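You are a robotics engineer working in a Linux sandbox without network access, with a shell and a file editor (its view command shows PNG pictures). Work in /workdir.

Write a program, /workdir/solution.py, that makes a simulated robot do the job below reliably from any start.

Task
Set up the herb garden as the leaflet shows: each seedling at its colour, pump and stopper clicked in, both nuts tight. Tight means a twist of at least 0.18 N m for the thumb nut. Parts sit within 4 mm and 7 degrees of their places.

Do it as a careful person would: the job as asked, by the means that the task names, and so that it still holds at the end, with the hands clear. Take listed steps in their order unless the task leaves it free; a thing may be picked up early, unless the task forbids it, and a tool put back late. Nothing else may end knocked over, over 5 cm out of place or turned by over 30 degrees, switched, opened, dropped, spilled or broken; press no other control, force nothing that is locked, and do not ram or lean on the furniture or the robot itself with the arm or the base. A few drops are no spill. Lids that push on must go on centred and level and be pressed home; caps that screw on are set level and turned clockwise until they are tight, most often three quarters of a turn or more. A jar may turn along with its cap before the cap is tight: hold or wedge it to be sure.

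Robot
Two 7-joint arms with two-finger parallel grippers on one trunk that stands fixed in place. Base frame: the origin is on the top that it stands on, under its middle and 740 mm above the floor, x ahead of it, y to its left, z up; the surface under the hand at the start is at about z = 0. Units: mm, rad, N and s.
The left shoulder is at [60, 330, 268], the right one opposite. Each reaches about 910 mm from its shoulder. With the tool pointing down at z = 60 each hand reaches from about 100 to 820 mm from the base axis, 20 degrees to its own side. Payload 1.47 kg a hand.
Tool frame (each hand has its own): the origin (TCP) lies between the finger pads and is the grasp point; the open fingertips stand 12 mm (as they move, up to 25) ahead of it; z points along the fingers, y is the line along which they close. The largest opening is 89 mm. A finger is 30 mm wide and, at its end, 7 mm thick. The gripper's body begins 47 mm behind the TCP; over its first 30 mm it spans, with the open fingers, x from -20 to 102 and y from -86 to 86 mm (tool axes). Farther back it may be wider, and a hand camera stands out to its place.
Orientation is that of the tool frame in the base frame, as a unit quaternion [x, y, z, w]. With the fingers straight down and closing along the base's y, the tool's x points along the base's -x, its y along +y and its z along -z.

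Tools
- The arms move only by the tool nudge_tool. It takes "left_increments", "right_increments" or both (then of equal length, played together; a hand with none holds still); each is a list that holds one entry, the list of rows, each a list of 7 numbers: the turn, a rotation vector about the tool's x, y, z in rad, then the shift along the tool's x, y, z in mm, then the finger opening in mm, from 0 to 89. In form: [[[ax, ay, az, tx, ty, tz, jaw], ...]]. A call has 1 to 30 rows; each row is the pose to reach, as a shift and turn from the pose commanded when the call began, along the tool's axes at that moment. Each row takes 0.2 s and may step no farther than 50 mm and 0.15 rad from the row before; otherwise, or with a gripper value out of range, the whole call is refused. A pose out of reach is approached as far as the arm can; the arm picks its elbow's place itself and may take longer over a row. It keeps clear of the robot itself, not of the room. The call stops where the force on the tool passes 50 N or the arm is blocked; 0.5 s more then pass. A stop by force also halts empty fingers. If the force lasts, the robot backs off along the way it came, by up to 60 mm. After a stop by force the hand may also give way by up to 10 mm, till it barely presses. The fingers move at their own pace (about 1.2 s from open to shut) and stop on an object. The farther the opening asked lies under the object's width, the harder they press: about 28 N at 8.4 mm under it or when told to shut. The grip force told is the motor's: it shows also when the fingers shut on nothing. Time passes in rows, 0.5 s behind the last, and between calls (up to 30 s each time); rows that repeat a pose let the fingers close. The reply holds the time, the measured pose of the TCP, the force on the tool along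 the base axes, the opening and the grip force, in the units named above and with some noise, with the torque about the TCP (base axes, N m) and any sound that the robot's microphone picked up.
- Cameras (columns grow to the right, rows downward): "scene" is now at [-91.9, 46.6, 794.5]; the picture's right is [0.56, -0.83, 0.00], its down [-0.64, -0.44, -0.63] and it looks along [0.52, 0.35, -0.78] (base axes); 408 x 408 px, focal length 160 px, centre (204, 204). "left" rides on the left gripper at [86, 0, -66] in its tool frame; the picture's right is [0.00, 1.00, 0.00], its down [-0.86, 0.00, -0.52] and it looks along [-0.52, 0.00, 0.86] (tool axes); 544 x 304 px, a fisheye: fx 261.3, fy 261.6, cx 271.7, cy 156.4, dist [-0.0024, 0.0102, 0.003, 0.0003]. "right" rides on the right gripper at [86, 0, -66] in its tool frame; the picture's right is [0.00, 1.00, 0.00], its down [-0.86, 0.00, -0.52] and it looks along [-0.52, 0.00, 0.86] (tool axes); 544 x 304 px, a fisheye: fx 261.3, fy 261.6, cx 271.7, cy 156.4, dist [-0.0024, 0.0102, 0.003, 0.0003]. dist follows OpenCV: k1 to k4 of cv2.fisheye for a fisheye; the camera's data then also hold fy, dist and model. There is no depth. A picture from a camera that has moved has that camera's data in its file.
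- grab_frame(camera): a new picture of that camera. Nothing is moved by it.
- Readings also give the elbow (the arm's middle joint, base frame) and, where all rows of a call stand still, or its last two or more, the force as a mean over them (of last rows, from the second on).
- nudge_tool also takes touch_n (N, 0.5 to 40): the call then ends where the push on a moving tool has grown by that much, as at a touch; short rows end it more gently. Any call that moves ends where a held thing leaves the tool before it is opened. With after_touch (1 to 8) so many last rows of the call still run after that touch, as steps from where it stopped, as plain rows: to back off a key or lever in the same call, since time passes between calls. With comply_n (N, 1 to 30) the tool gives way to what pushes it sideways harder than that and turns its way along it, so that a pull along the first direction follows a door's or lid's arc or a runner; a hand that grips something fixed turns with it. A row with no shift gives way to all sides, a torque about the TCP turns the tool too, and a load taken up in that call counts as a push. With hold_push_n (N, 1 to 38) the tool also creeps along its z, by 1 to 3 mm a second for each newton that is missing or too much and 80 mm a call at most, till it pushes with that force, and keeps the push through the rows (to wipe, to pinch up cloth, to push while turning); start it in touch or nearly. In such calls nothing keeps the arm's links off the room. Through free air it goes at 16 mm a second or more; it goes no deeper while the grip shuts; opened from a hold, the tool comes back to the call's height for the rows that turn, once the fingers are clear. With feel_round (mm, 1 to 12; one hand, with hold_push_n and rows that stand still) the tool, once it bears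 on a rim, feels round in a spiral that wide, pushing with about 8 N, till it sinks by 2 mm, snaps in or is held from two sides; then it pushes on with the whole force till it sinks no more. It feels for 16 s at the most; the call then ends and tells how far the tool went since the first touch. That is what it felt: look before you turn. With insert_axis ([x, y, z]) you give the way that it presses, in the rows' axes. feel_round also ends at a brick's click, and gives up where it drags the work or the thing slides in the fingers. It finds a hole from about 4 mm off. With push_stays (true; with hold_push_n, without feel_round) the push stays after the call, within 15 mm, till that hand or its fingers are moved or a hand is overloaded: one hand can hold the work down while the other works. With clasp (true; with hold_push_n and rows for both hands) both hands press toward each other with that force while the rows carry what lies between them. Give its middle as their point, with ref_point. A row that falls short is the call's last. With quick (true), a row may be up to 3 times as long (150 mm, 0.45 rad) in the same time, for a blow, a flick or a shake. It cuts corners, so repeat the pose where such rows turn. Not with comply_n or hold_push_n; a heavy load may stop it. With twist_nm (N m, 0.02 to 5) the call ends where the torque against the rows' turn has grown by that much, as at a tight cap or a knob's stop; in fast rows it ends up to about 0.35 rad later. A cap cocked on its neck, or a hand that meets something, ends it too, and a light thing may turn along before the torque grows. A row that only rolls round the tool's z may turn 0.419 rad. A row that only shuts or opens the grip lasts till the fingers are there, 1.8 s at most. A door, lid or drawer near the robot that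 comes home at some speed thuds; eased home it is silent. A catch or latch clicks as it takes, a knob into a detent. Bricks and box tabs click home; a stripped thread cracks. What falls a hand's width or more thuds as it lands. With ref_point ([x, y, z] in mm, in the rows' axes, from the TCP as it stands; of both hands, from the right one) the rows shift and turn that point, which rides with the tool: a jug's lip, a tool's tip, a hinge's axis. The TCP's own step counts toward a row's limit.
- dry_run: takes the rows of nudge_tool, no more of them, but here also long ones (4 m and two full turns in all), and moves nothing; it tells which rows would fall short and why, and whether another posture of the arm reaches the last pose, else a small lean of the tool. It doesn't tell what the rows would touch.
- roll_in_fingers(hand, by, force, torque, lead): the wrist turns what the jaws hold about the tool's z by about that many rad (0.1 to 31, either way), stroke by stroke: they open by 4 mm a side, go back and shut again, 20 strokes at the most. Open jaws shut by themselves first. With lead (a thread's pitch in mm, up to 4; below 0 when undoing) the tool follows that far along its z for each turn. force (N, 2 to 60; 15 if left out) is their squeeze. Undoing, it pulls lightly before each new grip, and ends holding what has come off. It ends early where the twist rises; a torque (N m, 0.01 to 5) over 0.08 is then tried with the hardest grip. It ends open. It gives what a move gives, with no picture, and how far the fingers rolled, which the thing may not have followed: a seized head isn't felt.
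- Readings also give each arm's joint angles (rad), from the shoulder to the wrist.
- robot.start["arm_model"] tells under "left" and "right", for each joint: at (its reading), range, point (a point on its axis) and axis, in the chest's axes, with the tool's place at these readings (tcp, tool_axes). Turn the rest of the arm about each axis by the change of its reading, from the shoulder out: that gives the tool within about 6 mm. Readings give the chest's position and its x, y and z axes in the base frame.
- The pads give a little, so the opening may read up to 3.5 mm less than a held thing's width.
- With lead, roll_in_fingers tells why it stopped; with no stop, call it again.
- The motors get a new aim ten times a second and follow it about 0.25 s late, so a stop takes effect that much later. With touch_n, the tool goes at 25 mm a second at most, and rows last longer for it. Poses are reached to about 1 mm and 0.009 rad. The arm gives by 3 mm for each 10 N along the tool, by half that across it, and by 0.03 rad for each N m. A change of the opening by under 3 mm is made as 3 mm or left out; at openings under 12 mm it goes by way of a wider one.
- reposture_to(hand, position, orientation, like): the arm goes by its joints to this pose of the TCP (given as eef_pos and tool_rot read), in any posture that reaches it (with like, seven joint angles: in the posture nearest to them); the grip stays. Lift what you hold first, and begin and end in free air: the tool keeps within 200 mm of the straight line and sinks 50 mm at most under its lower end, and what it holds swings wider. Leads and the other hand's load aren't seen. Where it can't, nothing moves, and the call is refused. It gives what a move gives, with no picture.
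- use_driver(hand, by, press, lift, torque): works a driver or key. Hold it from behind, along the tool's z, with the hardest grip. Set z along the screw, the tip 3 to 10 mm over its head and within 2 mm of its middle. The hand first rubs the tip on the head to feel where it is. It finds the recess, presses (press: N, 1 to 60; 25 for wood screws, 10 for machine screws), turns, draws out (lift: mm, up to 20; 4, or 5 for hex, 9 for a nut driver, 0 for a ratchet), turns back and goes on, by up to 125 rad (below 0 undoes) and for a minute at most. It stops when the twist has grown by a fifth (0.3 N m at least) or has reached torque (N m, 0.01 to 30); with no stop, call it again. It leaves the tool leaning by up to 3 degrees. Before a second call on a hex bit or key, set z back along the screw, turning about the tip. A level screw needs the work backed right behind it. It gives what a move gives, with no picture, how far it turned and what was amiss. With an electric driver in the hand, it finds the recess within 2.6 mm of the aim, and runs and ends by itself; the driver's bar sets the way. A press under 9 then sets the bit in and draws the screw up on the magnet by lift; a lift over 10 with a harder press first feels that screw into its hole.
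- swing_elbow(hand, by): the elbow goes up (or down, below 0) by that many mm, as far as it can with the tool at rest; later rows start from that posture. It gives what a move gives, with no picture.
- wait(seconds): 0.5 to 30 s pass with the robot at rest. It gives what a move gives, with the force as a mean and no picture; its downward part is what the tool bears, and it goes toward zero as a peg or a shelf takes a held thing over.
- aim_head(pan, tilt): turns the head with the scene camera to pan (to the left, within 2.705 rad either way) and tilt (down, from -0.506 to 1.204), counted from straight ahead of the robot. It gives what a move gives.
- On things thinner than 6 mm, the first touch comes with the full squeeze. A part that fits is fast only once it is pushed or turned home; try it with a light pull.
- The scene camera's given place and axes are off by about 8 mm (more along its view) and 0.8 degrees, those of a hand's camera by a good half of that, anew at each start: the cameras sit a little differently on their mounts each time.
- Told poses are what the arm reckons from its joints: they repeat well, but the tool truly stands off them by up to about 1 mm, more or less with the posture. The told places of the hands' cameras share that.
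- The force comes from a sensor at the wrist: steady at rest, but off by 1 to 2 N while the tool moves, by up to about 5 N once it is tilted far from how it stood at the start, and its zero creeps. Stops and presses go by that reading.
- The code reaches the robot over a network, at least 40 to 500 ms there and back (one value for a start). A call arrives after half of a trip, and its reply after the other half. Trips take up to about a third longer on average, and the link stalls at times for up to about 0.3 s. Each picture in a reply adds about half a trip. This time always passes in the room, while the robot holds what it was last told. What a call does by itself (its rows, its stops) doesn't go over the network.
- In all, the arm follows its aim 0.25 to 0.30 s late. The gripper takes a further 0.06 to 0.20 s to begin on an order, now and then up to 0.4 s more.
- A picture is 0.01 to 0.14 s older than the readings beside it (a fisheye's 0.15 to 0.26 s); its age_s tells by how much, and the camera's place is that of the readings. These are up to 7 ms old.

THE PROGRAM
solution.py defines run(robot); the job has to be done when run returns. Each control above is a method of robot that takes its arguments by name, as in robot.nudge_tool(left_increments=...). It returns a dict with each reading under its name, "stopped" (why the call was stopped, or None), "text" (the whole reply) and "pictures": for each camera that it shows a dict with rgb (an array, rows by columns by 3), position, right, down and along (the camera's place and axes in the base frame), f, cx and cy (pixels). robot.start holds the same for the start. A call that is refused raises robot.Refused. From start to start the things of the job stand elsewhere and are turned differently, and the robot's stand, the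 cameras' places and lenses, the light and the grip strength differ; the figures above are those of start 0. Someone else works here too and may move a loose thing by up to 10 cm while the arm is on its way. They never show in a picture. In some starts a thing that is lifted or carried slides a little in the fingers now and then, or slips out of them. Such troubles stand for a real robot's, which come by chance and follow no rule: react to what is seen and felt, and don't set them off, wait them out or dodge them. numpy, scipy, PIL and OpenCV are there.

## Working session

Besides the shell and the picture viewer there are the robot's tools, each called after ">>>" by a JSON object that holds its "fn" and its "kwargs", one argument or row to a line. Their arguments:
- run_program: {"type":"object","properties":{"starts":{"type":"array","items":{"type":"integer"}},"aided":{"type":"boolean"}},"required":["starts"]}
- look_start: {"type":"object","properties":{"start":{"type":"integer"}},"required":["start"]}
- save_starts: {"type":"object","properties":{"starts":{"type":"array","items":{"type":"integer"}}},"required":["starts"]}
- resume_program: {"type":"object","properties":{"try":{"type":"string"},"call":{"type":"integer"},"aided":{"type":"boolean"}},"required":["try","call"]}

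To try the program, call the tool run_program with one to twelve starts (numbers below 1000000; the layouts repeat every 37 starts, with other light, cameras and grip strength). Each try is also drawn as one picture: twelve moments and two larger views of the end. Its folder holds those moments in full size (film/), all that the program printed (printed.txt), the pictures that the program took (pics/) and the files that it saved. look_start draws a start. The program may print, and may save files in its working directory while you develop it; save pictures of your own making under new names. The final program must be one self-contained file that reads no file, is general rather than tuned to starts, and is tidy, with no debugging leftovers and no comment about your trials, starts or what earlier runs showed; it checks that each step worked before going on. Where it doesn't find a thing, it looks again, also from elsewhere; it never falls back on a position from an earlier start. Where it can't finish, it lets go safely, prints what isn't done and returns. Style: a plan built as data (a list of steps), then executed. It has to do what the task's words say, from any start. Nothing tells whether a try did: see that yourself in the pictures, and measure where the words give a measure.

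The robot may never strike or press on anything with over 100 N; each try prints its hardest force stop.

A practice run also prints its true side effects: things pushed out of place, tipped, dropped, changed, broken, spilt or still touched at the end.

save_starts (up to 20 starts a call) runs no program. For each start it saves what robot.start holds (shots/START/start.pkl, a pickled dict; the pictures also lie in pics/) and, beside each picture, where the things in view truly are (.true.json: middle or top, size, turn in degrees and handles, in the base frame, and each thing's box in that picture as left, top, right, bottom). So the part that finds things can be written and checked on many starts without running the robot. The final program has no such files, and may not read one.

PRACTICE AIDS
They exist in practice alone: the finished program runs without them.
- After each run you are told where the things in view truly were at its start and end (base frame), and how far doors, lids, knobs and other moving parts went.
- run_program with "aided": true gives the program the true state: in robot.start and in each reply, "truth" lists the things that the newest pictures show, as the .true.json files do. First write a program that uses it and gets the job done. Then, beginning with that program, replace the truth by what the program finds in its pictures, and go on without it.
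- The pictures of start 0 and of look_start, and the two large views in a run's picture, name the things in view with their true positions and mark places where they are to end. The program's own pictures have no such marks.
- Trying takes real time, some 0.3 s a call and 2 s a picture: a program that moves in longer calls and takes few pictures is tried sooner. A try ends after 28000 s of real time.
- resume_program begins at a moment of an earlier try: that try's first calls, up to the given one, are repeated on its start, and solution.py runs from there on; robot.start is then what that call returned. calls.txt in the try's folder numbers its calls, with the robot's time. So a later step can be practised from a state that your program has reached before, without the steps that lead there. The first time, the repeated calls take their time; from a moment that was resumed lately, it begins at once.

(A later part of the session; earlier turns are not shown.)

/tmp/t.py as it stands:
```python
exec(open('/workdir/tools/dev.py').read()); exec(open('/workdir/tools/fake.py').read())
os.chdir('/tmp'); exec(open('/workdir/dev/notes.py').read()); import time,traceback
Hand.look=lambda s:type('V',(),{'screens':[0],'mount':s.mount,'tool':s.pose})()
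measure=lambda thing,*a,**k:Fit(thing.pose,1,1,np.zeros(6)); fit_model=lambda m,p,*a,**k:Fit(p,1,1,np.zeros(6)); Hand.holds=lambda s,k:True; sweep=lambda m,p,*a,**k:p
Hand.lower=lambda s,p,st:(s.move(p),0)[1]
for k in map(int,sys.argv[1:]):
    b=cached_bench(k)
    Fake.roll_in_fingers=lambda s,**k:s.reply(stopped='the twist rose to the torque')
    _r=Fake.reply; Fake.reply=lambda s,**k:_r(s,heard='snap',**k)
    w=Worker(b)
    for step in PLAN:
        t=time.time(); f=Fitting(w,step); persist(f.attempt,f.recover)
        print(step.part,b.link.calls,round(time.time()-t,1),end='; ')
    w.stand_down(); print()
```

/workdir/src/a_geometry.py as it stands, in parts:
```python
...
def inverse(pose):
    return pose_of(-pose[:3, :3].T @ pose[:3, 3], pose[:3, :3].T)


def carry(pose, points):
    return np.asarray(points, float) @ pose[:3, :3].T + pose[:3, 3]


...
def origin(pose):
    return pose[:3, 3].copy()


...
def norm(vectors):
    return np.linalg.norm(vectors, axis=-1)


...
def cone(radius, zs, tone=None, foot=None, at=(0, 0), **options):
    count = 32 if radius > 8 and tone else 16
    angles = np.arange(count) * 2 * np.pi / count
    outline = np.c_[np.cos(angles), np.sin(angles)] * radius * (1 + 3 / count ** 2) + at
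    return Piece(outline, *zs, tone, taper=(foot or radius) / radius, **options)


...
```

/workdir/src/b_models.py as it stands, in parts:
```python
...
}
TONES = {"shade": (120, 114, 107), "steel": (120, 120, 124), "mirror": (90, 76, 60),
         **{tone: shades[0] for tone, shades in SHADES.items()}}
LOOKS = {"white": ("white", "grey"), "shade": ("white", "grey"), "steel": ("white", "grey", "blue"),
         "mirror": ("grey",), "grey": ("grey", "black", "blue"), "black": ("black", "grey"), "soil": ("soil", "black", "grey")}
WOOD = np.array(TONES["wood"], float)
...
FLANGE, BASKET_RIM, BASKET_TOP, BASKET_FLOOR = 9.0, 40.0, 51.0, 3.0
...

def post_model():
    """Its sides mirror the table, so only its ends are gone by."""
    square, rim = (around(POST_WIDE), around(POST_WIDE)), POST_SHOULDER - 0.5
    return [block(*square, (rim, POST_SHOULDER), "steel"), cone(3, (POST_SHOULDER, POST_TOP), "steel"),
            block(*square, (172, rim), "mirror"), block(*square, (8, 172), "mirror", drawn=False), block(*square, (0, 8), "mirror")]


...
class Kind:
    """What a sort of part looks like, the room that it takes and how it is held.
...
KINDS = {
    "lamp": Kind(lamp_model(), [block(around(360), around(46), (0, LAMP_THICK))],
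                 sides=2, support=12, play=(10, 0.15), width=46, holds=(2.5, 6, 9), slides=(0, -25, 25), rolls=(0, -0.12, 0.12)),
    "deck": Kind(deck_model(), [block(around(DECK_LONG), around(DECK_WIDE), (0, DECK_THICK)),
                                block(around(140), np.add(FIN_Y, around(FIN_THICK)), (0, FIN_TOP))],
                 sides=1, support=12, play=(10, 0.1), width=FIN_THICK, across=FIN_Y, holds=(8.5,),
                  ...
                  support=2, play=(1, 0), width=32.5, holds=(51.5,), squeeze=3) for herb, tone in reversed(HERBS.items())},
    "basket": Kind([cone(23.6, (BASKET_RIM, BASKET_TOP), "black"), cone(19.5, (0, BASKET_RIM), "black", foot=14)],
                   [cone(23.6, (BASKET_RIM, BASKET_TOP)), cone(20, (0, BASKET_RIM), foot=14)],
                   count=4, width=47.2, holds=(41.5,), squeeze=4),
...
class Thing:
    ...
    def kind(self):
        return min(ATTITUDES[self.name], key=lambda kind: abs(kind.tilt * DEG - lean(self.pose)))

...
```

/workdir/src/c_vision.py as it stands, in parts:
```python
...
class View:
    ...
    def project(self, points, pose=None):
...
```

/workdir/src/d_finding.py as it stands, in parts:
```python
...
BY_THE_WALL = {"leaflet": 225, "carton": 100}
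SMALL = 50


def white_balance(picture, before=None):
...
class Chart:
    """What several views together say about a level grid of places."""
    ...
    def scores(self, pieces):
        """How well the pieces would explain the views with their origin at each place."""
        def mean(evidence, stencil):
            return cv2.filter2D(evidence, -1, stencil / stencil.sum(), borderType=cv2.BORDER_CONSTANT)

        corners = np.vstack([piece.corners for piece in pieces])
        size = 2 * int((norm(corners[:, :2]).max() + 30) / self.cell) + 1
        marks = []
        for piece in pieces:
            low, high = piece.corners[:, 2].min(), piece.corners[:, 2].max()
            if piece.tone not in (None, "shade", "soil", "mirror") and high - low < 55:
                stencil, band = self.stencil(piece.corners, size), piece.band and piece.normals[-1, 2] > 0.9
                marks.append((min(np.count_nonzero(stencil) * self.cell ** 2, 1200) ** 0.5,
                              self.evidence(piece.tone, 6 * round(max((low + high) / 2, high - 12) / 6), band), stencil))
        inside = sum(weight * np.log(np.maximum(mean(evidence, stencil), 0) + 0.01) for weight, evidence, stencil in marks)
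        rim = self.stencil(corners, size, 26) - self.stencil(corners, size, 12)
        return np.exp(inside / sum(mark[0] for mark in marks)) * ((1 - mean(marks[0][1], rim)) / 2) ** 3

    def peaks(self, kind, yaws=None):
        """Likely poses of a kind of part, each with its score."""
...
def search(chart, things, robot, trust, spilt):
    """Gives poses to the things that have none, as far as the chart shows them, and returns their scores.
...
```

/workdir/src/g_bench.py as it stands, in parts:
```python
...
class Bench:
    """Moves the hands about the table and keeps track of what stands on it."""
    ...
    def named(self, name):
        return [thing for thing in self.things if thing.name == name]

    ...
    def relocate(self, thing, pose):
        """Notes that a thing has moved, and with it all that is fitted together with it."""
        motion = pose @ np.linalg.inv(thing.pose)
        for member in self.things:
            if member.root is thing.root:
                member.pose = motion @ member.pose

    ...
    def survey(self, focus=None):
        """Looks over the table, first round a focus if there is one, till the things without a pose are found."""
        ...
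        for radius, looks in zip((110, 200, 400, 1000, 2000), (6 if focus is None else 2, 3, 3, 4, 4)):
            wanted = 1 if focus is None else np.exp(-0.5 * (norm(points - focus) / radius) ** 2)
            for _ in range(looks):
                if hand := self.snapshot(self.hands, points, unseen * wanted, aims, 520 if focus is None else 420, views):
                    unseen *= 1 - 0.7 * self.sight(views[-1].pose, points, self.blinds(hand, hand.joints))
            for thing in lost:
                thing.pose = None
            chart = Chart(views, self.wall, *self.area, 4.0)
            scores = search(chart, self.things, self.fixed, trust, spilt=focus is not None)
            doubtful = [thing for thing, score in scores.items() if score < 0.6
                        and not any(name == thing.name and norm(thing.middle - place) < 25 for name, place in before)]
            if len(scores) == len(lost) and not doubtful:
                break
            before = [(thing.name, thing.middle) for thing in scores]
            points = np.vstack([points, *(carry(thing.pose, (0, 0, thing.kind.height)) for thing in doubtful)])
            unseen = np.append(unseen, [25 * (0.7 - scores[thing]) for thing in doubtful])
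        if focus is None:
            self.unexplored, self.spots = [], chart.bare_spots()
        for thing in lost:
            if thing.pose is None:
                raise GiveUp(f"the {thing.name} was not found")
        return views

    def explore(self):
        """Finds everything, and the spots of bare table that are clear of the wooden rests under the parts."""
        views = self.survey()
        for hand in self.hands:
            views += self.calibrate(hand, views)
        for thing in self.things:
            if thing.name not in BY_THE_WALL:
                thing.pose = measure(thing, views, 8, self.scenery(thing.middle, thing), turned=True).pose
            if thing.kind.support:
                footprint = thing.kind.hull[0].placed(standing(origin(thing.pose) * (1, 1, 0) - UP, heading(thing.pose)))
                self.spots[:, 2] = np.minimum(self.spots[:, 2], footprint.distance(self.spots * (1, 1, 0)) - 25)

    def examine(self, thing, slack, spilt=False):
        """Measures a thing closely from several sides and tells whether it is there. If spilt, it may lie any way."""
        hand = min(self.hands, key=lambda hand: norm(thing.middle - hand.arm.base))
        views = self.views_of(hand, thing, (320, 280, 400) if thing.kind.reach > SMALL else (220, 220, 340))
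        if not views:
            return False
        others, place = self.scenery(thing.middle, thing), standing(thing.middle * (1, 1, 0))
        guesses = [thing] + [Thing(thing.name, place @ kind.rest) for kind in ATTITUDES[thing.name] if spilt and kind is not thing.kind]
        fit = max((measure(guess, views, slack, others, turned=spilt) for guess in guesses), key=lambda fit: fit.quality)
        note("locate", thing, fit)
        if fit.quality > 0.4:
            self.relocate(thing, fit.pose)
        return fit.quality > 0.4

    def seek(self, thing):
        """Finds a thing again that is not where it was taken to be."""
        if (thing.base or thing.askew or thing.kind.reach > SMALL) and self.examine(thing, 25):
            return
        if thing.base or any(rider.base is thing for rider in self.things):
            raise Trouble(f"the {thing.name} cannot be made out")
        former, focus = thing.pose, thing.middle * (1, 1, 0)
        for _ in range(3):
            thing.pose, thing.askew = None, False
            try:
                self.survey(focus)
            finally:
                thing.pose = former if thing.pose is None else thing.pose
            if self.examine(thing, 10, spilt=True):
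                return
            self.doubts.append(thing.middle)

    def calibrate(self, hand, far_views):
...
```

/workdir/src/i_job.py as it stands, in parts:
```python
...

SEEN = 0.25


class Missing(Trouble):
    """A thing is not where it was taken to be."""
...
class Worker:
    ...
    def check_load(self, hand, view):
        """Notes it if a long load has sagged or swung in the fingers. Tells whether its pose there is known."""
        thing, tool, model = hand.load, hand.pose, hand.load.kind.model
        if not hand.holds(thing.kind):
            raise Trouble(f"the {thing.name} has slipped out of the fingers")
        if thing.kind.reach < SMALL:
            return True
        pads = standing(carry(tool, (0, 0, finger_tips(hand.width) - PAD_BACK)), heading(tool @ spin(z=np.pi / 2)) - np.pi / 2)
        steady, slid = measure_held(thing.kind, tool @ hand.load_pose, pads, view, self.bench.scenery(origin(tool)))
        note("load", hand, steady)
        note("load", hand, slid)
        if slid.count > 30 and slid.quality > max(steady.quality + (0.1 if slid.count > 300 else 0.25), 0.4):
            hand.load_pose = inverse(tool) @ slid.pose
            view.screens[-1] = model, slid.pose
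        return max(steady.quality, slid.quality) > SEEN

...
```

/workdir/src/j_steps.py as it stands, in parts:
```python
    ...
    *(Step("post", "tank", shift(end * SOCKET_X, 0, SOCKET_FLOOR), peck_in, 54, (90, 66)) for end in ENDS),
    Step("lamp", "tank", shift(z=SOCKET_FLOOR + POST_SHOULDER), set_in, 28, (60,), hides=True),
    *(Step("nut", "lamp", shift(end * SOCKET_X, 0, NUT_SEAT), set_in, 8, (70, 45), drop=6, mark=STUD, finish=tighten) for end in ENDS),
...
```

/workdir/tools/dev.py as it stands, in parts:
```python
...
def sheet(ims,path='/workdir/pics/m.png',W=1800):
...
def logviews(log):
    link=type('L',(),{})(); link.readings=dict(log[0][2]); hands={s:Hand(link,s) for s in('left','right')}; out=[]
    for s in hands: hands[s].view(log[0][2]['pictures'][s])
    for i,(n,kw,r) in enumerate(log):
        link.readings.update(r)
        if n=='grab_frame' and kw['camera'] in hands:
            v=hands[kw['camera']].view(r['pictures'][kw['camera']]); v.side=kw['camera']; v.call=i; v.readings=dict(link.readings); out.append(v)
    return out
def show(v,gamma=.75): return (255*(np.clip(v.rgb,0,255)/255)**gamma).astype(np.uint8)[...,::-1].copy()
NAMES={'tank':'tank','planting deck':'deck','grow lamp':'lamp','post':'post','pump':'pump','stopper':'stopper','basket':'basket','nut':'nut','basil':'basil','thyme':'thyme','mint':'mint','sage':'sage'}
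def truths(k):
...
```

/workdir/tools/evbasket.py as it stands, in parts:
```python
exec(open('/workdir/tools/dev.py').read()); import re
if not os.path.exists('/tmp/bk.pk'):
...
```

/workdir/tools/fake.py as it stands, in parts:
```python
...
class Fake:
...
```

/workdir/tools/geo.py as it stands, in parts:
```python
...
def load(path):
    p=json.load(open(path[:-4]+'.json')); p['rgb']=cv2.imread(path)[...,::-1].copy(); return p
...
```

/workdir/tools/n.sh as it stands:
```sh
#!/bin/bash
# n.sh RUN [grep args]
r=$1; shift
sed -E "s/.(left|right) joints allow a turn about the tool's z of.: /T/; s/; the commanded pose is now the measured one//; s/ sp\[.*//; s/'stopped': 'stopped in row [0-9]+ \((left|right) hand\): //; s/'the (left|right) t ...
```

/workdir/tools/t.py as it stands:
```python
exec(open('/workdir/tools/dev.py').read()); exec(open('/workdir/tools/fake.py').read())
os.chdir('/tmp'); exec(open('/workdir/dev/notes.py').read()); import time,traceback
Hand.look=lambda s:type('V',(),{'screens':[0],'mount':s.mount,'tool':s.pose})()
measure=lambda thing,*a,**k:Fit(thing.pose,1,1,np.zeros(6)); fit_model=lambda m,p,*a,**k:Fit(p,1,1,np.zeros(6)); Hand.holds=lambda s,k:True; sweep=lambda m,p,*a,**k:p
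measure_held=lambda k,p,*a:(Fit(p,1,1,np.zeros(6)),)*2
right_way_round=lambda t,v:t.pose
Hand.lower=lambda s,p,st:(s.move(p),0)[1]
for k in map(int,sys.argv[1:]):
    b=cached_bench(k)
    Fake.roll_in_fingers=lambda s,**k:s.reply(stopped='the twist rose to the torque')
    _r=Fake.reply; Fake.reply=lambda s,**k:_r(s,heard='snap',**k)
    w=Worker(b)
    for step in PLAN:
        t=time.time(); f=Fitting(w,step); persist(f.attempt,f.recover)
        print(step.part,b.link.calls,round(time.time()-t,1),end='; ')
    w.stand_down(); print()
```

```bash
cd /workdir; python3 - <<'E'
import sys; sys.path.insert(0,'/workdir/tools'); from sub import sub
sub('b_models.py','''"mirror": (90, 76, 60),\n''','''"mirror": (90, 76, 60), "pit": (10, 10, 10),\n''')
sub('b_models.py','''LOOKS = {"white": ("white", "grey"), "shade": ("white", "grey"), "steel": ("white", "grey", "blue"),\n''','''LOOKS = {"white": ("white", "grey"), "shade": ("white", "grey"), "steel": ("white", "grey", "blue"), "pit": ("black",),\n''')
sub('b_models.py','''def post_model():''','''def basket_model():
    """On the deck its glossy rim hardly shows, but its opening does."""
    return [cone(23.6, (BASKET_RIM, BASKET_TOP), "black"), cone(19.5, (0, BASKET_RIM), "black", foot=14),
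            cone(18.2, (BASKET_TOP, BASKET_TOP + 0.1), "pit")]


def post_model():''')
sub('b_models.py','''Kind([cone(23.6, (BASKET_RIM, BASKET_TOP), "black"), cone(19.5, (0, BASKET_RIM), "black", foot=14)],
                   [cone(23.6''','''Kind(basket_model(), [cone(23.6''')
sub('d_finding.py','''(None, "shade", "soil", "mirror")''','''(None, "shade", "soil", "mirror", "pit")''')
E
tools/n.sh 032_start23 | sed -n 160,215p | cut -c1-230
```

```text
 475   854 lowered left p[291.6 203.8 188.9] F[0.3 -0.4 0.5] M[-0.01 0.07 -0.01] w16.1 g25.0 off[0.2 0.5 0.3] 
 479   860 locate tank q0.78 n189 [0.2 -0.3 0.0][0.0 0.0 0.2] at [127.6 201.6 -0.0] T[-0.6 0.4 0.0]t0
 479   860 locate post q0.53 n61 [0.7 -1.6 0.0][0.0 0.0 -1.6] at [289.9 202.8 6.0] T[0.1 1.2 0.0]t0
 479   860 STEP lamp
 501   899 locate tank q0.88 n283 [-0.5 1.4 0.0][0.0 0.0 -0.2] at [127.0 203.0 -0.0] T[-0.0 -1.0 0.0]t0
 501   899 pick lamp left c4.4 pitch 30 at [442.6 200.1 9.9]
 517   927 locate lamp q0.86 n202 [-8.4 -3.3 10.2][-5.0 2.3 0.6] at [441.1 191.6 20.4] T[1.1 8.7 -8.7]t19
 519   931 locate lamp q0.79 n238 [5.5 4.5 -9.6][5.2 -2.4 -0.7] at [441.7 196.9 9.7] T[-0.1 3.9 1.7]t19
 522   938 gripped left p[429.5 192.5 42.0] F[0.4 -0.5 0.2] M[-0.02 0.11 0.07] w46.0 g25.9 off[-0.5 0.7 0.7] 
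 529   951 load lamp q0.06 n216 [0.1 -0.2 -0.0][-0.0 -0.1 0.0] T[4.0 -0.7 6.1]t16
 529   951 load lamp q0.65 n191 [4.3 -0.3 7.8][-4.0 -14.9 0.7] T[4.0 -0.7 6.1]t16
 530   952 TROUBLE the left hand met something at [134. 200. 297.]
 531   953 TROUBLE the left hand met something at [134. 200. 298.]
 538   964 load lamp q0.39 n207 [-0.2 -1.0 0.0][0.0 0.7 -0.0] T[1.2 -0.6 -0.3]t2
 538   964 load lamp q0.47 n204 [4.0 -3.0 3.1][-7.7 0.8 0.0] T[1.2 -0.6 -0.3]t2
 539   966 lowered left p[178.1 661.0 51.4] F[0.1 -0.2 -1.2] M[0.02 -0.10 -0.01] w46.0 g26.1 off[-0.5 -0.0 20.2] 
 544   972 load lamp q0.27 n202 [0.0 -0.3 0.0][0.0 0.1 -0.0] T[2.0 -0.1 -1.1]t7
 544   972 load lamp q0.62 n233 [0.2 -1.0 0.1][-5.3 7.3 -0.1] T[2.0 -0.1 -1.1]t7
 548   980 lowered left p[117.9 663.9 31.9] F[0.1 -0.3 -0.4] M[0.02 -0.22 -0.07] w46.0 g26.2 off[-0.4 1.3 1.6] 
 560   997 locate tank q0.85 n364 [-0.2 -0.8 0.0][0.0 0.0 -0.1] at [126.9 202.2 -0.0] T[0.1 -0.2 0.0]t0
 560   997 pick lamp left c3.6 pitch 20 at [112.0 659.5 0.0]
 567  1009 locate lamp q0.89 n219 [-0.1 -0.0 -0.5][0.2 -0.6 -0.6] at [111.9 659.5 -0.5] T[-0.8 0.5 0.5]t0
 569  1014 locate lamp q0.79 n240 [1.0 -0.7 -1.3][-1.6 0.6 -0.0] at [113.0 658.7 -1.7] T[-2.0 1.1 1.8]t0
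 572  1020 gripped left p[116.8 659.7 30.9] F[-0.1 0.0 0.2] M[0.01 -0.11 -0.05] w46.0 g27.9 off[-0.3 0.2 -0.2] 
 580  1033 load lamp q0.20 n219 [-0.5 -0.0 0.0][0.0 1.1 0.0] T[3.3 -0.2 2.3]t11
 580  1033 load lamp q0.28 n225 [-2.4 -1.5 -6.2][-0.7 2.6 0.1] T[3.3 -0.2 2.3]t11
 582  1036 lowered left p[130.9 200.9 289.4] F[0.4 -4.0 -1.1] M[0.01 0.05 0.40] w48.0 g28.0 off[0.2 -1.3 60.7] 
 583  1046 felt left p[133.4 197.7 241.9] F[-0.7 -0.5 -1.5] M[0.05 -0.01 0.07] w47.3 g27.9 off {SANK', T[5.411, -2.618], went: [2.0, -3.1, -46.8], 'stopped in row 2 (left hand)': 'it sank and bears again, or is
 584  1047 lowered left p[133.5 197.7 241.7] F[-0.3 0.1 -1.4] M[0.07 -0.01 0.05] w47.3 g27.6 off[0.1 0.0 13.0] 
 585  1064 felt left p[128.1 199.0 236.2] F[0.5 -0.7 -1.8] M[0.06 0.00 0.00] w46.0 g27.5 off {SANK', T[5.411, -1.92], went: [-6.0, 1.8, -5.5], 'stopped in row 2 (left hand)': 'it sank and bears again, or is hel
 586  1065 lowered left p[128.3 198.8 236.2] F[0.1 -0.5 -0.6] M[0.05 -0.05 -0.03] w46.0 g27.9 off[0.2 -0.2 7.5] 
 591  1073 locate tank q0.87 n73 [-2.1 -2.1 0.0][0.0 0.0 -1.0] at [124.7 200.1 -0.0] T[-0.7 -0.1 0.0]t0
 591  1073 locate lamp q0.36 n224 [1.3 1.4 0.0][0.0 0.0 0.9] at [123.5 198.7 196.0] T[-0.5 -0.7 15.0]t5
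 597  1080 locate tank q0.77 n354 [0.7 -0.2 0.0][0.0 0.0 0.2] at [125.5 199.9 -0.0] T[-1.5 0.1 0.0]t0
 597  1080 locate lamp q0.30 n836 [1.7 1.6 0.0][0.0 0.0 0.9] at [123.7 198.3 196.0] T[-0.7 -1.3 15.0]t5
 597  1080 locate lamp q0.78 n840 [2.2 2.7 13.5][-0.9 -4.6 1.2] at [123.2 197.2 209.5] T[-0.9 -0.1 1.5]t5
 597  1080 TROUBLE the lamp is not where it was
 608  1094 locate lamp q0.90 n899 [0.0 -0.1 -0.5][-0.0 -0.1 0.1] at [123.1 197.3 209.0] T[-0.8 -0.1 2.0]t5
 608  1094 pick lamp right c2.5 pitch 10 at [123.1 197.3 209.0]
 627  1127 locate lamp q0.87 n236 [-6.6 5.0 4.6][-11.3 2.2 2.2] at [130.2 192.2 212.9] T[-2.6 -0.5 -3.7]t13
 629  1132 locate lamp q0.82 n253 [0.4 0.6 -2.0][-0.2 -0.3 -0.1] at [129.7 192.1 210.9] T[-2.2 -0.4 -1.7]t13
 632  1138 gripped right p[158.1 187.2 237.5] F[0.6 -0.1 -0.7] M[0.05 0.12 0.01] w46.0 g24.6 off[-0.2 -0.1 0.7] 
 636  1144 load lamp q0.62 n153 [0.2 -0.1 0.2][0.0 -0.4 0.0] T[1.9 0.9 -2.1]t2
 636  1144 load lamp q0.74 n162 [-2.0 -0.2 -1.4][-0.1 -0.1 0.0] T[1.9 0.9 -2.1]t2
 642  1157 lowered right p[152.2 200.1 227.4] F[0.2 0.3 -1.4] M[-0.03 -0.18 0.00] w46.0 g25.9 off[-0.1 0.5 2.8] 
 647  1164 locate tank q0.88 n95 [-0.2 1.1 0.0][0.0 0.0 0.2] at [125.2 200.9 -0.0] T[-1.2 -0.9 0.0]t0
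 647  1164 locate lamp q0.87 n251 [-2.3 0.9 0.0][0.0 0.0 -0.4] at [127.6 200.0 196.0] T[-4.6 -0.0 0.0]t0
 647  1164 STEP nut
 647  1164 pick nut left c0.1 pitch 0 at [491.7 -90.1 0.0]
 668  1200 locate nut q0.71 n89 [-1.3 0.0 0.0] at [490.4 -90.1 0.0] T[-0.4 0.1 0.5]t0
 668  1200 locate nut q0.70 n80 [-0.5 0.5 0.0] at [472.1 -37.6 0.0] T[-0.1 0.6 0.5]t0
 670  1204 locate nut q0.69 n122 [-0.2 -0.0 0.0] at [490.1 -90.1 0.0] T[-0.1 0.1 0.5]t0
 673  1211 gripped left p[489.6 -90.1 28.0] F[-0.1 -0.6 0.2] M[0.08 0.00 -0.01] w27.5 g25.8 off[-0.5 0.0 -0.4] 
 679  1220 locate lamp q0.87 n287 [1.3 0.8 0.0][0.0 0.0 -0.2] at [124.0 200.1 196.0] T[-1.0 -0.1 0.0]t0
 681  1222 locate lamp q0.82 n250 [0.2 -0.2 0.0][0.0 0.0 -0.1] at [123.8 200.4 196.0] T[-0.8 -0.4 0.0]t0
 681  1222 locate stud q0.47 n37 [-0.6 -1.1 0.0] at [288.5 199.6 212.0]
```

```bash
cd /workdir; python3 - <<'E'
import glob,re
for name in('lamp','deck'):
    out=[]
    for f in sorted(glob.glob('runs/0[23]*/notes.txt')):
        run=f.split('/')[1]
        if run<'027': continue
        L=[l for l in open(f) if f' load {name} ' in l]
        for a,b in zip(L[::2],L[1::2]):
            qa,qb=(float(re.search(r' q([\d.]+)',l).group(1)) for l in(a,b)); t=re.search(r'\]t(\d+)',a)
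            out.append((max(qa,qb),qa,qb,t and t.group(1),run[:3]+'_'+run[9:]))
    print(name,sorted(out))
E
tools/n.sh 032_start1 | grep -n -B12 -A8 TROUBLE | cut -c1-190 | head -70;  tools/n.sh 032_start34 | grep TROUBLE
```

```text
lamp [(0.07, 0.03, 0.07, '6', '030_23'), (0.28, 0.2, 0.28, '11', '032_23'), (0.47, 0.39, 0.47, '2', '032_23'), (0.5, 0.45, 0.5, '2', '030_31'), (0.51, 0.45, 0.51, '1', '030_23'), (0.53, 0.47, 0.53, '0', '032_34'), (0.56, 0.43, 0.56, '2', '029_30'), (0.57, 0.5, 0.57, '1', '029_26'), (0.58, 0.53, 0.58, '1', '029_28'), (0.59, 0.55, 0.59, '1', '027_24'), (0.59, 0.57, 0.59, '7', '029_25'), (0.6, 0.56, 0.6, '5', '030_32'), (0.6, 0.57, 0.6, '1', '030_23'), (0.6, 0.57, 0.6, '2', '032_27'), (0.62, 0.27, 0.62, '7', '032_23'), (0.62, 0.36, 0.62, '3', '030_23'), (0.63, 0.34, 0.63, '12', '027_20'), (0.65, 0.06, 0.65, '16', '032_23'), (0.65, 0.51, 0.65, '1', '029_29'), (0.66, 0.54, 0.66, '0', '027_22'), (0.67, 0.51, 0.67, '0', '027_16'), (0.67, 0.55, 0.67, '3', '030_33'), (0.68, 0.45, 0.68, '0', '032_36'), (0.69, 0.59, 0.69, '0', '032_1'), (0.7, 0.64, 0.7, '1', '030_23'), (0.73, 0.43, 0.73, '7', '030_21'), (0.74, 0.62, 0.74, '2', '032_23')]
deck [(0.55, 0.54, 0.55, '0', '029_26'), (0.57, 0.5, 0.57, '1', '032_1'), (0.62, 0.56, 0.62, '2', '032_1'), (0.63, 0.61, 0.63, '0', '032_1'), (0.64, 0.6, 0.64, '0', '027_22'), (0.65, 0.55, 0.65, '0', '032_1'), (0.66, 0.65, 0.66, '0', '032_27'), (0.67, 0.11, 0.67, '12', '032_23'), (0.69, 0.11, 0.69, '11', '030_23'), (0.7, 0.15, 0.7, '1', '027_24'), (0.72, 0.66, 0.72, '0', '030_32'), (0.75, 0.72, 0.75, '1', '027_16'), (0.76, 0.74, 0.76, '0', '030_33'), (0.76, 0.74, 0.76, '0', '032_35'), (0.77, 0.44, 0.77, '0', '032_34'), (0.78, 0.73, 0.78, '0', '029_25'), (0.78, 0.76, 0.78, '0', '029_28'), (0.79, 0.12, 0.79, '1', '029_30'),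 (0.8, 0.69, 0.8, '0', '029_29'), (0.81, 0.81, 0.81, '0', '030_21'), (0.81, 0.81, 0.81, '0', '030_31'), (0.84, 0.84, 0.82, '0', '027_20'), (0.85, 0.85, 0.85, '0', '032_36')]
34-  97   230 locate pump q0.76 n63 [-0.9 0.1 0.0] at [255.9 178.5 4.0] T[-0.9 0.5 0.0]t0
35-  97   230 STEP deck
36- 118   264 locate tank q0.80 n429 [-1.0 0.5 0.0] at [134.0 179.4 0.0] T[1.0 -1.4 0.0]t0
37- 118   264 pick deck left c4.5 pitch 30 at [415.8 459.1 13.2]
38- 123   272 locate deck q0.66 n437 [-0.9 -1.1 -0.4][0.2 0.1 -0.3] at [415.0 457.8 12.9] T[1.9 2.1 1.1]t0
39- 125   277 locate deck q0.65 n627 [0.1 -0.0 -0.1][0.1 -0.0 0.0] at [415.1 457.9 12.8] T[1.8 2.1 1.2]t0
40- 128   283 gripped left p[431.2 501.7 50.0] F[0.0 0.2 0.3] M[0.01 -0.01 0.01] w12.0 g28.0 off[-0.1 -0.6 -0.0] 
41- 135   295 load deck q0.55 n712 [-0.2 -2.3 -0.0] T[2.2 -0.9 1.2]t0
42- 135   295 load deck q0.65 n705 [1.0 -1.4 0.6][-0.3 -0.1 0.0] T[2.2 -0.9 1.2]t0
43- 140   304 dipped left p[157.6 220.7 117.1] F[-0.2 0.2 -1.8] M[0.01 -0.07 0.01] w12.0 g27.4 off[-0.6 0.2 -0.1] 
44- 141   306 slid left p[151.7 213.9 117.3] F[0.0 0.1 -1.6] M[0.01 -0.05 0.00] w12.0 g28.0 off[0.5 -0.1 0.1] 
45- 142   308 levelled left p[153.5 218.7 106.1] F[-7.6 0.4 18.6] M[0.27 0.17 0.02] w12.0 g27.9 off[-0.4 -0.8 5.6] 
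46: 143   310 TROUBLE the deck does not go in
47- 145   312 load deck q0.56 n689 [1.0 -0.3 -0.1][-0.0 -0.3 0.0] T[2.1 -1.6 0.4]t2
48- 145   312 load deck q0.62 n700 [0.2 -1.5 -0.2][1.1 -0.2 0.0] T[2.1 -1.6 0.4]t2
49- 150   320 dipped left p[158.2 220.8 117.0] F[0.1 0.2 -1.4] M[0.00 -0.05 0.01] w12.0 g27.6 off[-0.0 0.3 -0.2] 
50- 151   323 slid left p[151.6 214.0 117.1] F[1.4 -0.1 -1.3] M[-0.02 -0.02 0.14] w12.0 g28.1 off[0.4 0.0 -0.1] 
51- 152   325 levelled left p[154.1 218.8 106.0] F[-6.0 -2.2 18.1] M[0.13 0.20 0.04] w12.0 g27.5 off[0.2 -0.7 5.5] 
52: 153   327 TROUBLE the deck does not go in
53- 157   334 load deck q0.50 n712 [1.5 0.4 -0.1][-0.0 -0.5 -0.0] T[2.5 -1.0 0.8]t1
54- 157   334 load deck q0.57 n724 [0.3 -1.0 -0.8][0.6 -0.4 -0.0] T[2.5 -1.0 0.8]t1
55- 161   343 lowered left p[177.6 640.8 36.1] F[-0.4 -0.3 1.3] M[0.00 -0.01 -0.02] w12.0 g27.8 off[0.4 0.9 -4.4] 
56- 174   363 locate tank q0.78 n408 [-1.6 -3.8 0.0][0.0 0.0 0.2] at [132.4 175.6 0.0] T[1.6 -1.6 -0.0]t0
57- 174   363 pick deck left c4.7 pitch 30 at [222.0 654.0 0.0]
58- 181   373 locate deck q0.72 n438 [0.6 -2.2 -1.0][-0.2 -0.2 -0.3] at [223.1 656.0 -1.0] T[-1.1 2.0 1.0]t0
59- 183   378 locate deck q0.73 n623 [-0.3 -0.0 -0.3][-0.1 0.1 0.1] at [223.4 655.9 -1.3] T[-1.3 2.2 1.3]t0
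60- 186   384 gripped left p[178.5 641.5 35.6] F[-0.1 -0.5 0.7] M[0.02 0.03 0.02] w12.0 g28.2 off[0.2 -0.5 -0.5] 
 113   240 TROUBLE reposture_to was refused: it found no way there; nothing moved
 115   240 TROUBLE reposture_to was refused: it found no way there; nothing moved
```

```bash
cd /workdir; python3 - <<'E'
import sys; sys.path.insert(0,'/workdir/tools'); from sub import sub
sub('i_job.py','''        return max(steady.quality, slid.quality) > SEEN''','''        return max(steady.quality, slid.quality) > 0.4''')
sub('j_steps.py','''set_in, 28, (60,), hides=True)''','''set_in, 28, (90, 60), hides=True)''')
E
sed -i 's/Hand.lower=lambda s,p,st:/Hand.lower=lambda s,p,st,e=0:/' tools/t.py; mv runs/032_start35/cache.txt old_caches/032_35.txt
cat > /tmp/a.py <<'E'
exec(open('/workdir/tools/dev.py').read()); exec(open('/workdir/tools/fake.py').read())
log=pickle.load(open('/tmp/l35.pk','rb')); V=logviews(log); print([(v.call,v.side) for v in V])
f=Fake(35); f.start=log[0][2]; b=Bench(f)
print(b.middle, b.area, carry(inverse(b.wall),(385,1018,0)), carry(inverse(b.wall),(436,979,0)))
for n in (6,9):
  for t in b.things: t.pose=None
  ch=Chart(V[:n],b.wall,*b.area,4.0); sc=search(ch,b.things,b.fixed,lambda p:1/(1+(abs(carry(inverse(b.wall),p)[1]-b.middle-100)/700)**4),False)
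  print(n,[(t.name,round(float(s),2),round(measure(t,V[:n],8).quality,2)) for t,s in sc.items()])
  print([t.middle for t in b.named('post') if t.pose is not None])
  ch=Chart(V[:n],b.wall,*b.area,4.0); print(sorted([(round(float(s),2),tuple(origin(p)[:2].round())) for s,p in ch.peaks(KINDS['post'])])[::-1][:10])
ims=[]
for v in V[:9]:
    im=show(v)
    for p in ((385,1018),(436,979)):
        cv2.circle(im,tuple(int(x) for x in v.project(np.array([*p,200.]))),10,(0,255,255),1)
    ims.append(im)
sheet(ims,W=1700)
E
python3 /tmp/a.py
```

```text
[(13, 'left'), (17, 'left'), (21, 'left'), (29, 'left'), (37, 'left'), (40, 'left'), (44, 'left'), (49, 'left'), (57, 'left'), (60, 'left'), (63, 'left'), (66, 'left'), (69, 'left'), (82, 'right'), (85, 'right'), (88, 'right'), (91, 'right')]
348.6435110723474 ((-840, -40), (np.float64(-371.3564889276526), np.float64(1148.6435110723473))) [-319.35  992.6     0.  ] [-270.82  950.56    0.  ]
6 [('lamp', 0.52, np.float64(0.75)), ('deck', 0.6, np.float64(0.58)), ('tank', 0.34, np.float64(0.68)), ('carton', 0.24, np.float64(0.61)), ('leaflet', 0.12, np.float64(0.64)), ('stopper', 0.87, np.float64(0.67)), ('sage', 0.53, np.float64(0.6)), ('mint', 0.62, np.float64(0.51)), ('thyme', 0.6, np.float64(0.65)), ('basil', 0.68, np.float64(0.5)), ('basket', 0.85, np.float64(0.72)), ('basket', 0.65, np.float64(0.66)), ('basket', 0.53, np.float64(0.75)), ('basket', 0.63, np.float64(0.58)), ('pump', 0.87, np.float64(0.83)), ('nut', 0.88, np.float64(0.68)), ('nut', 0.85, np.float64(0.71)), ('post', 0.69, np.float64(0.43)), ('post', 0.41, np.float64(0.28))]
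[array([434.53, 976.72, 115.  ]), array([  8.72, 167.09, 115.  ])]
[(0.69, (np.float64(435.0), np.float64(973.0))), (0.66, (np.float64(319.0), np.float64(-264.0))), (0.41, (np.float64(293.0), np.float64(-310.0))), (0.39, (np.float64(143.0), np.float64(-211.0))), (0.33, (np.float64(552.0), np.float64(183.0))), (0.33, (np.float64(86.0), np.float64(-198.0))), (0.32, (np.float64(118.0), np.float64(918.0))), (0.31, (np.float64(51.0), np.float64(-16.0))), (0.3, (np.float64(234.0), np.float64(-318.0))), (0.28, (np.float64(465.0), np.float64(-107.0)))]
9 [('lamp', 0.39, np.float64(0.71)), ('deck', 0.58, np.float64(0.56)), ('tank', 0.35, np.float64(0.68)), ('carton', 0.28, np.float64(0.61)), ('leaflet', 0.21, np.float64(0.66)), ('stopper', 0.89, np.float64(0.69)), ('sage', 0.5, np.float64(0.55)), ('mint', 0.65, np.float64(0.54)), ('thyme', 0.56, np.float64(0.62)), ('basil', 0.69, np.float64(0.47)), ('basket', 0.84, np.float64(0.71)), ('basket', 0.72, np.float64(0.63)), ('basket', 0.64, np.float64(0.63)), ('basket', 0.58, np.float64(0.59)), ('pump', 0.88, np.float64(0.81)), ('nut', 0.89, np.float64(0.71)), ('nut', 0.88, np.float64(0.7)), ('post', 0.69, np.float64(0.42)), ('post', 0.66, np.float64(0.22))]
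[array([434.49, 976.6 , 115.  ]), array([ 319.71, -261.88,  115.  ])]
[(0.69, (np.float64(435.0), np.float64(973.0))), (0.66, (np.float64(319.0), np.float64(-264.0))), (0.41, (np.float64(293.0), np.float64(-310.0))), (0.4, (np.float64(231.0), np.float64(379.0))), (0.35, (np.float64(143.0), np.float64(-211.0))), (0.3, (np.float64(234.0), np.float64(-318.0))), (0.27, (np.float64(118.0), np.float64(918.0))), (0.25, (np.float64(26.0), np.float64(-202.0))), (0.24, (np.float64(391.0), np.float64(-340.0))), (0.23, (np.float64(381.0), np.float64(1010.0)))]
```

View /workdir/pics/m.png

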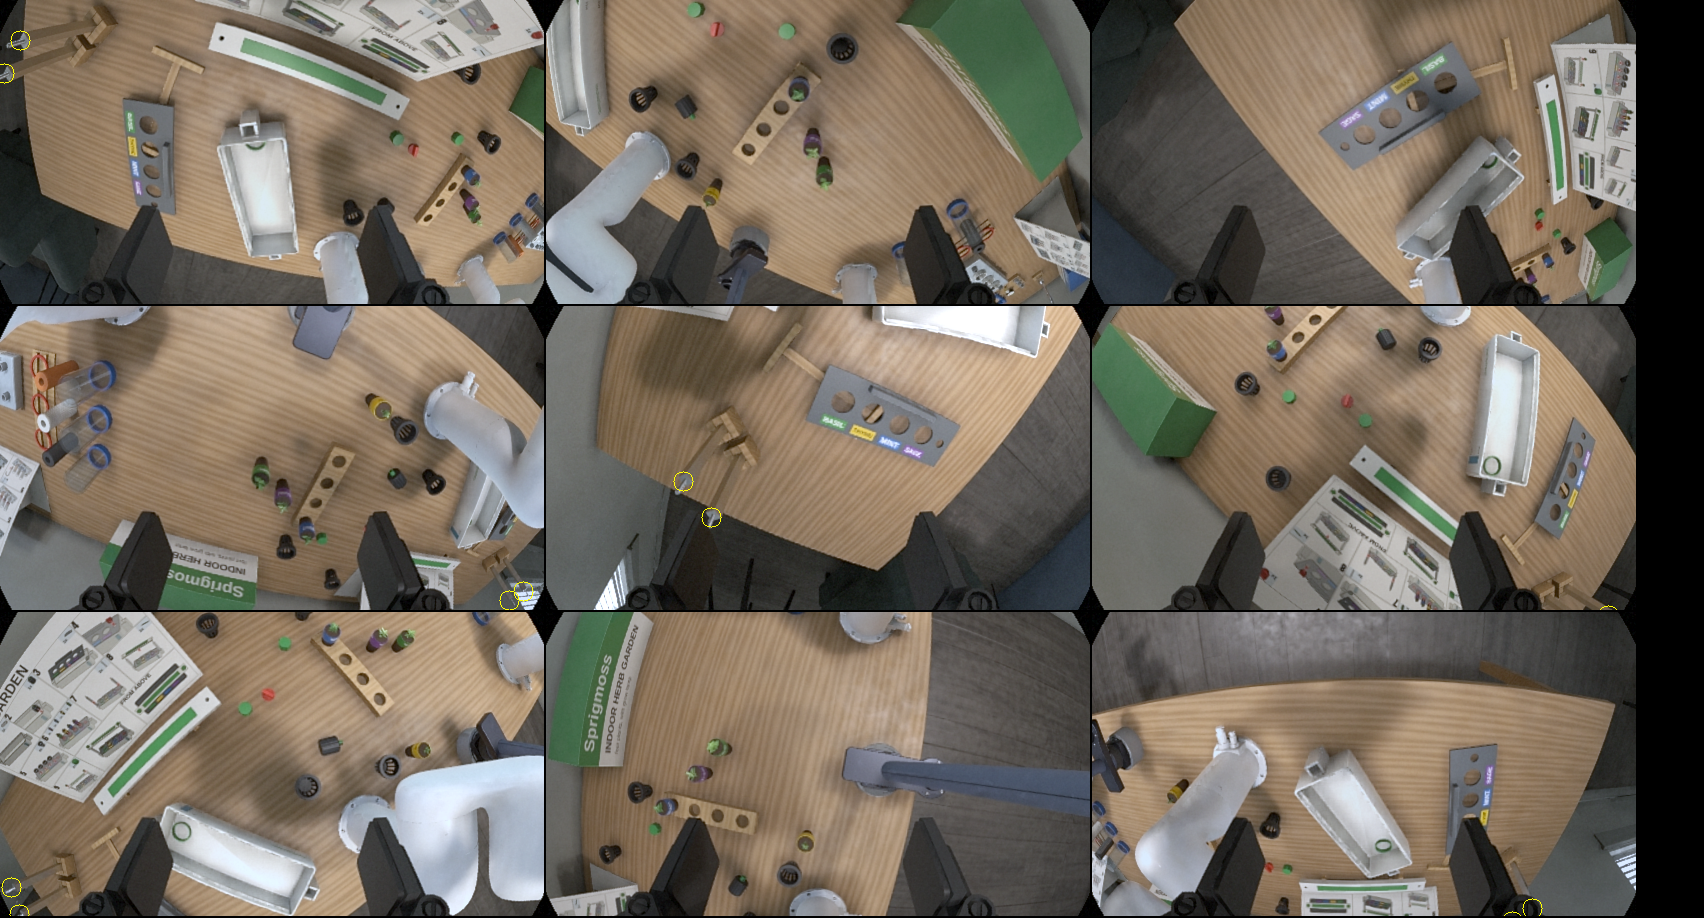

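```bash
cd /workdir; cat > tools/evsurvey.py <<'E'
exec(open('/workdir/tools/dev.py').read()); exec(open('/workdir/tools/fake.py').read()); cv2.setNumThreads(1)
part=int(sys.argv[1]); out=[]
# first survey pictures of every fresh run
for c in sorted(glob.glob('/workdir/runs/0[23]*/cache.txt'))[part::2]:
    run=c.split('/')[-2]; k=int(run.split('start')[1]); dst=f'/workdir/surveys/first_{run}.pk'
    if not os.path.exists(dst):
        log=pickle.load(open(f'/workdir/runs/{run}/log.pkl','rb')); idx=[i for i,l in enumerate(log) if l[0]=='grab_frame']
        pickle.dump(log[:idx[8]+1],open(dst,'wb'))
    log=pickle.load(open(dst,'rb'))
    for _,kw,r in log:
        for p in r['pictures'].values(): p['rgb']=cv2.imdecode(np.frombuffer(p['rgb'],np.uint8),1)
    V=logviews(log)[:6]; f=Fake(k%37); f.start=log[0][2]; b=Bench(f)
    T={}
    for _,kw,r in log:
        for t in r.get('truth',[]): T[t['name'],tuple(np.round(t['centre'],-1))]=t
    T=[(b_,np.array(t['centre'])) for t in T.values() for a,b_ in NAMES.items() if a in t['name']]+[(n,carry(P,(0,0,KINDS[n].height/2))) for n,P,_ in truths(k)]
    ch=Chart(V,b.wall,*b.area,4.0); sc=search(ch,b.things,b.fixed,lambda p:1/(1+(abs(carry(inverse(b.wall),p)[1]-b.middle-100)/700)**4),False)
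    for t,s in sc.items():
        if t.name in BY_THE_WALL: continue
        d=min([norm((c-t.middle)[:2]) for n,c in T if n==t.name]+[999])
        out.append((run,t.name,float(s),measure(t,V,6).quality,d))
    P=[c for n,c in T if n=='post']
    print(run,len(sc),'posts apart',max([norm(a-c) for a in P for c in P]+[0]).__round__(),[(n,round(s,2),round(float(q),2),round(d)) for r,n,s,q,d in out if r==run and (d>12 or q<0.42)],flush=True)
pickle.dump(out,open(f'/tmp/sv{part}.pk','wb'))
E
export OMP_NUM_THREADS=1 OPENBLAS_NUM_THREADS=1; (timeout 570 python3 tools/evsurvey.py 0 > /tmp/o0 2>&1 & timeout 570 python3 tools/evsurvey.py 1 > /tmp/o1 2>&1; wait); cat /tmp/o0 /tmp/o1
```

```text
021_start3 19 posts apart 64 [('stopper', 0.94, 0.68, 999), ('basil', 0.64, 0.41, 2), ('post', 0.39, 0.41, 2), ('post', 0.34, 0.4, 2)]
Traceback (most recent call last):
  File "/workdir/tools/evsurvey.py", line 7, in <module>
    log=pickle.load(open(f'/workdir/runs/{run}/log.pkl','rb')); idx=[i for i,l in enumerate(log) if l[0]=='grab_frame']
                    ~~~~^^^^^^^^^^^^^^^^^^^^^^^^^^^^^^^^^^^^^
FileNotFoundError: [Errno 2] No such file or directory: '/workdir/runs/021_start7/log.pkl'
021_start5 19 posts apart 63 [('stopper', 0.75, 0.48, 999), ('sage', 0.54, 0.26, 2), ('mint', 0.5, 0.34, 5), ('thyme', 0.48, 0.35, 7), ('basil', 0.59, 0.24, 3), ('pump', 0.35, 0.35, 6)]
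022_start1 19 posts apart 63 [('stopper', 0.75, 0.4, 999), ('sage', 0.51, 0.39, 8), ('mint', 0.39, 0.4, 4), ('thyme', 0.33, 0.38, 9), ('basil', 0.54, 0.32, 3), ('pump', 0.42, 0.32, 9), ('nut', 0.77, 0.4, 3), ('nut', 0.68, 0.36, 4), ('post', 0.55, 0.33, 4), ('post', 0.24, 0.21, 648)]
022_start18 19 posts apart 64 [('stopper', 0.8, 0.56, 999), ('sage', 0.53, 0.39, 3), ('basil', 0.59, 0.38, 4), ('post', 0.49, 0.36, 3), ('post', 0.42, 0.38, 2)]
022_start6 19 posts apart 64 [('deck', 0.52, 0.37, 6), ('tank', 0.32, 0.41, 4), ('stopper', 0.63, 0.41, 999), ('sage', 0.4, 0.31, 10), ('mint', 0.32, 0.4, 10), ('thyme', 0.46, 0.2, 9), ('basil', 0.61, 0.38, 10), ('basket', 0.62, 0.4, 2), ('nut', 0.78, 0.39, 4), ('post', 0.55, 0.34, 3)]
024_start11 19 posts apart 63 [('stopper', 0.72, 0.59, 999), ('basil', 0.64, 0.38, 4), ('post', 0.58, 0.37, 4)]
024_start13 19 posts apart 64 [('deck', 0.55, 0.36, 1), ('sage', 0.28, 0.29, 5), ('mint', 0.37, 0.34, 8), ('thyme', 0.35, 0.42, 8), ('basil', 0.59, 0.3, 6), ('post', 0.34, 0.33, 10), ('post', 0.44, 0.26, 999)]
024_start8 19 posts apart 64 [('tank', 0.3, 0.41, 3), ('stopper', 0.79, 0.57, 999), ('thyme', 0.26, 0.42, 6), ('basil', 0.64, 0.41, 5), ('nut', 0.81, 0.41, 5), ('nut', 0.6, 0.4, 4), ('post', 0.38, 0.4, 0), ('post', 0.38, 0.38, 686)]
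026_start0 19 posts apart 64 [('basil', 0.67, 0.4, 1), ('basket', 0.2, 0.27, 128), ('pump', 0.06, 0.34, 384), ('post', 0.45, 0.39, 1)]
026_start17 19 posts apart 64 [('deck', 0.45, 0.42, 3), ('tank', 0.17, 0.4, 4), ('sage', 0.62, 0.34, 2), ('basil', 0.49, 0.41, 3)]
026_start2 19 posts apart 64 [('sage', 0.58, 0.36, 3), ('thyme', 0.54, 0.4, 2), ('basil', 0.57, 0.32, 4)]
027_start21 19 posts apart 64 [('tank', 0.27, 0.36, 3), ('stopper', 0.74, 0.47, 999), ('basil', 0.55, 0.34, 3), ('basket', 0.56, 0.41, 4), ('post', 0.74, 0.4, 2), ('post', 0.73, 0.35, 2)]
027_start23 19 posts apart 64 [('stopper', 0.87, 0.7, 999), ('basil', 0.67, 0.39, 1)]
029_start25 19 posts apart 64 [('stopper', 0.76, 0.63, 999), ('sage', 0.54, 0.37, 5), ('basil', 0.59, 0.33, 3), ('post', 0.44, 0.29, 12)]
029_start27 19 posts apart 64 [('sage', 0.47, 0.41, 1), ('post', 0.5, 0.33, 3)]
029_start29 19 posts apart 64 [('stopper', 0.89, 0.76, 999), ('post', 0.26, 0.31, 7)]
030_start31 19 posts apart 64 [('stopper', 0.86, 0.56, 999), ('post', 0.49, 0.25, 768)]
030_start33 19 posts apart 100 [('thyme', 0.2, 0.39, 4)]
032_start36 19 posts apart 64 [('post', 0.33, 0.37, 1), ('post', 0.29, 0.23, 735)]
```

```bash
cd /workdir; python3 - <<'E'
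import sys; sys.path.insert(0,'/workdir/tools'); from sub import sub
sub('g_bench.py','''            scores = search(chart, self.things, self.fixed, trust, spilt=focus is not None)
            doubtful = [thing for thing, score in scores.items() if score < 0.6
                        and not any(name == thing.name and norm(thing.middle - place) < 25 for name, place in before)]
''','''            scores = search(chart, self.things, self.fixed, trust, spilt=not self.unexplored)
            doubtful = self.doubtful(scores, before)
''')
sub('g_bench.py','''[25 * (0.7 - scores[thing]) for thing in doubtful])
        if focus is None:
''','''[25 * max(0.7 - scores[thing], 0.3 * (thing.name == "post")) for thing in doubtful])
        if self.unexplored:
''')
sub('g_bench.py','''    def explore(self):''','''    def doubtful(self, scores, before):
        """The finds that need another look: weak ones not made before, and posts that do not start out in one rack."""
        posts = [thing for thing in scores if thing.name == "post"]
        apart = bool(self.unexplored) and not any(norm(a.middle - b.middle) < 100 for a, b in itertools.combinations(posts, 2))
        return [thing for thing, score in scores.items() if apart and thing in posts
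                or score < 0.6 and not any(name == thing.name and norm(thing.middle - place) < 25 for name, place in before)]

    def explore(self):''')
sub('g_bench.py','''        """Measures a thing closely from several sides and tells whether it is there. If spilt, it may lie any way."""''','''        """Measures a thing closely from several sides and tells how well it showed. If spilt, it may lie any way."""''')
sub('g_bench.py','''        if not views:
            return False
        others, place''','''        if not views:
            return 0.0
        others, place''')
sub('g_bench.py','''        if fit.quality > 0.4:
            self.relocate(thing, fit.pose)
        return fit.quality > 0.4
''','''        if fit.quality > CLEARLY_SEEN:
            self.relocate(thing, fit.pose)
        return fit.quality
''')
sub('g_bench.py','''        """Finds a thing again that is not where it was taken to be."""
        if (thing.base or thing.askew or thing.kind.reach > SMALL) and self.examine(thing, 25):''','''        """Finds a thing again that is not where it was taken to be, first near there and then anywhere."""
        if (thing.base or thing.askew or thing.kind.reach > SMALL) and self.examine(thing, 25) > CLEARLY_SEEN:''')
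sub('g_bench.py','''        former, focus = thing.pose, thing.middle * (1, 1, 0)
        for _ in range(3):
            thing.pose, thing.askew = None, False
            try:
                self.survey(focus)
            finally:
                thing.pose = former if thing.pose is None else thing.pose
            if self.examine(thing, 10, spilt=True):
                return
            self.doubts.append(thing.middle)
''','''        finds, place = [(0.0, thing.pose)], thing.middle * (1, 1, 0)
        try:
            for focus in (place, place, None, None):
                thing.pose, thing.askew = None, False
                self.survey(focus)
                finds.append((self.examine(thing, 10, spilt=True), thing.pose))
                if finds[-1][0] > CLEARLY_SEEN:
                    break
                self.doubts.append(thing.middle)
        finally:
            thing.pose = max(finds, key=lambda find: find[0])[1]
''')
sub('g_bench.py','''                    if fit.quality > 0.4:''','''                    if fit.quality > CLEARLY_SEEN:''')
sub('i_job.py','''SEEN = 0.25


''','''''')
sub('d_finding.py','''SMALL = 50
''','''SMALL = 50
SEEN, CLEARLY_SEEN = 0.25, 0.4
''')
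sub('i_job.py','''slid.quality) > 0.4''','''slid.quality) > CLEARLY_SEEN''')
sub('i_job.py','''else 0.25), 0.4):''','''else 0.25), CLEARLY_SEEN):''')
E
head -12 src/i_job.py; grep -n "examine" src/*.py; export OMP_NUM_THREADS=1 OPENBLAS_NUM_THREADS=1; ls runs/*/cache.txt | sed 's/.*start//; s/\/.*//' | sort -n | uniq | tr '\n' ' '; timeout 300 python3 tools/t.py 23 27
```

```text
# ---------------------------------------------------------------- handling parts

class Missing(Trouble):
    """A thing is not where it was taken to be."""

    def __init__(self, thing):
        super().__init__(f"the {thing.name} is not where it was")
        self.thing = thing


class Worker:
    """Picks parts up, carries them and lets go of them."""
src/g_bench.py:199:    def examine(self, thing, slack, spilt=False):
src/g_bench.py:215:        if (thing.base or thing.askew or thing.kind.reach > SMALL) and self.examine(thing, 25) > CLEARLY_SEEN:
src/g_bench.py:224:                finds.append((self.examine(thing, 10, spilt=True), thing.pose))
0 1 2 3 4 5 6 7 8 9 10 11 12 13 14 15 16 17 18 19 20 21 22 23 24 25 26 27 28 29 30 31 32 33 34 36 pump 41 16.3; deck 85 1.6; stopper 103 0.5; basket 124 3.1; basket 143 2.3; basket 177 2.5; basket 198 1.8; basil 234 2.0; thyme 254 1.4; mint 285 2.0; sage 303 1.8; post 332 1.1; post 356 0.6; lamp 395 4.1; nut 437 2.5; nut 466 2.3; 
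pump 58 51.2; deck 94 4.2; stopper 123 0.9; basket 162 3.4; basket 183 2.5; basket 204 2.0; basket 238 2.1; basil 272 1.9; thyme 291 1.5; mint 308 1.6; sage 335 2.3; post 363 1.0; post 382 0.8; lamp 405 2.5; nut 471 12.5; nut 520 8.9; 
```

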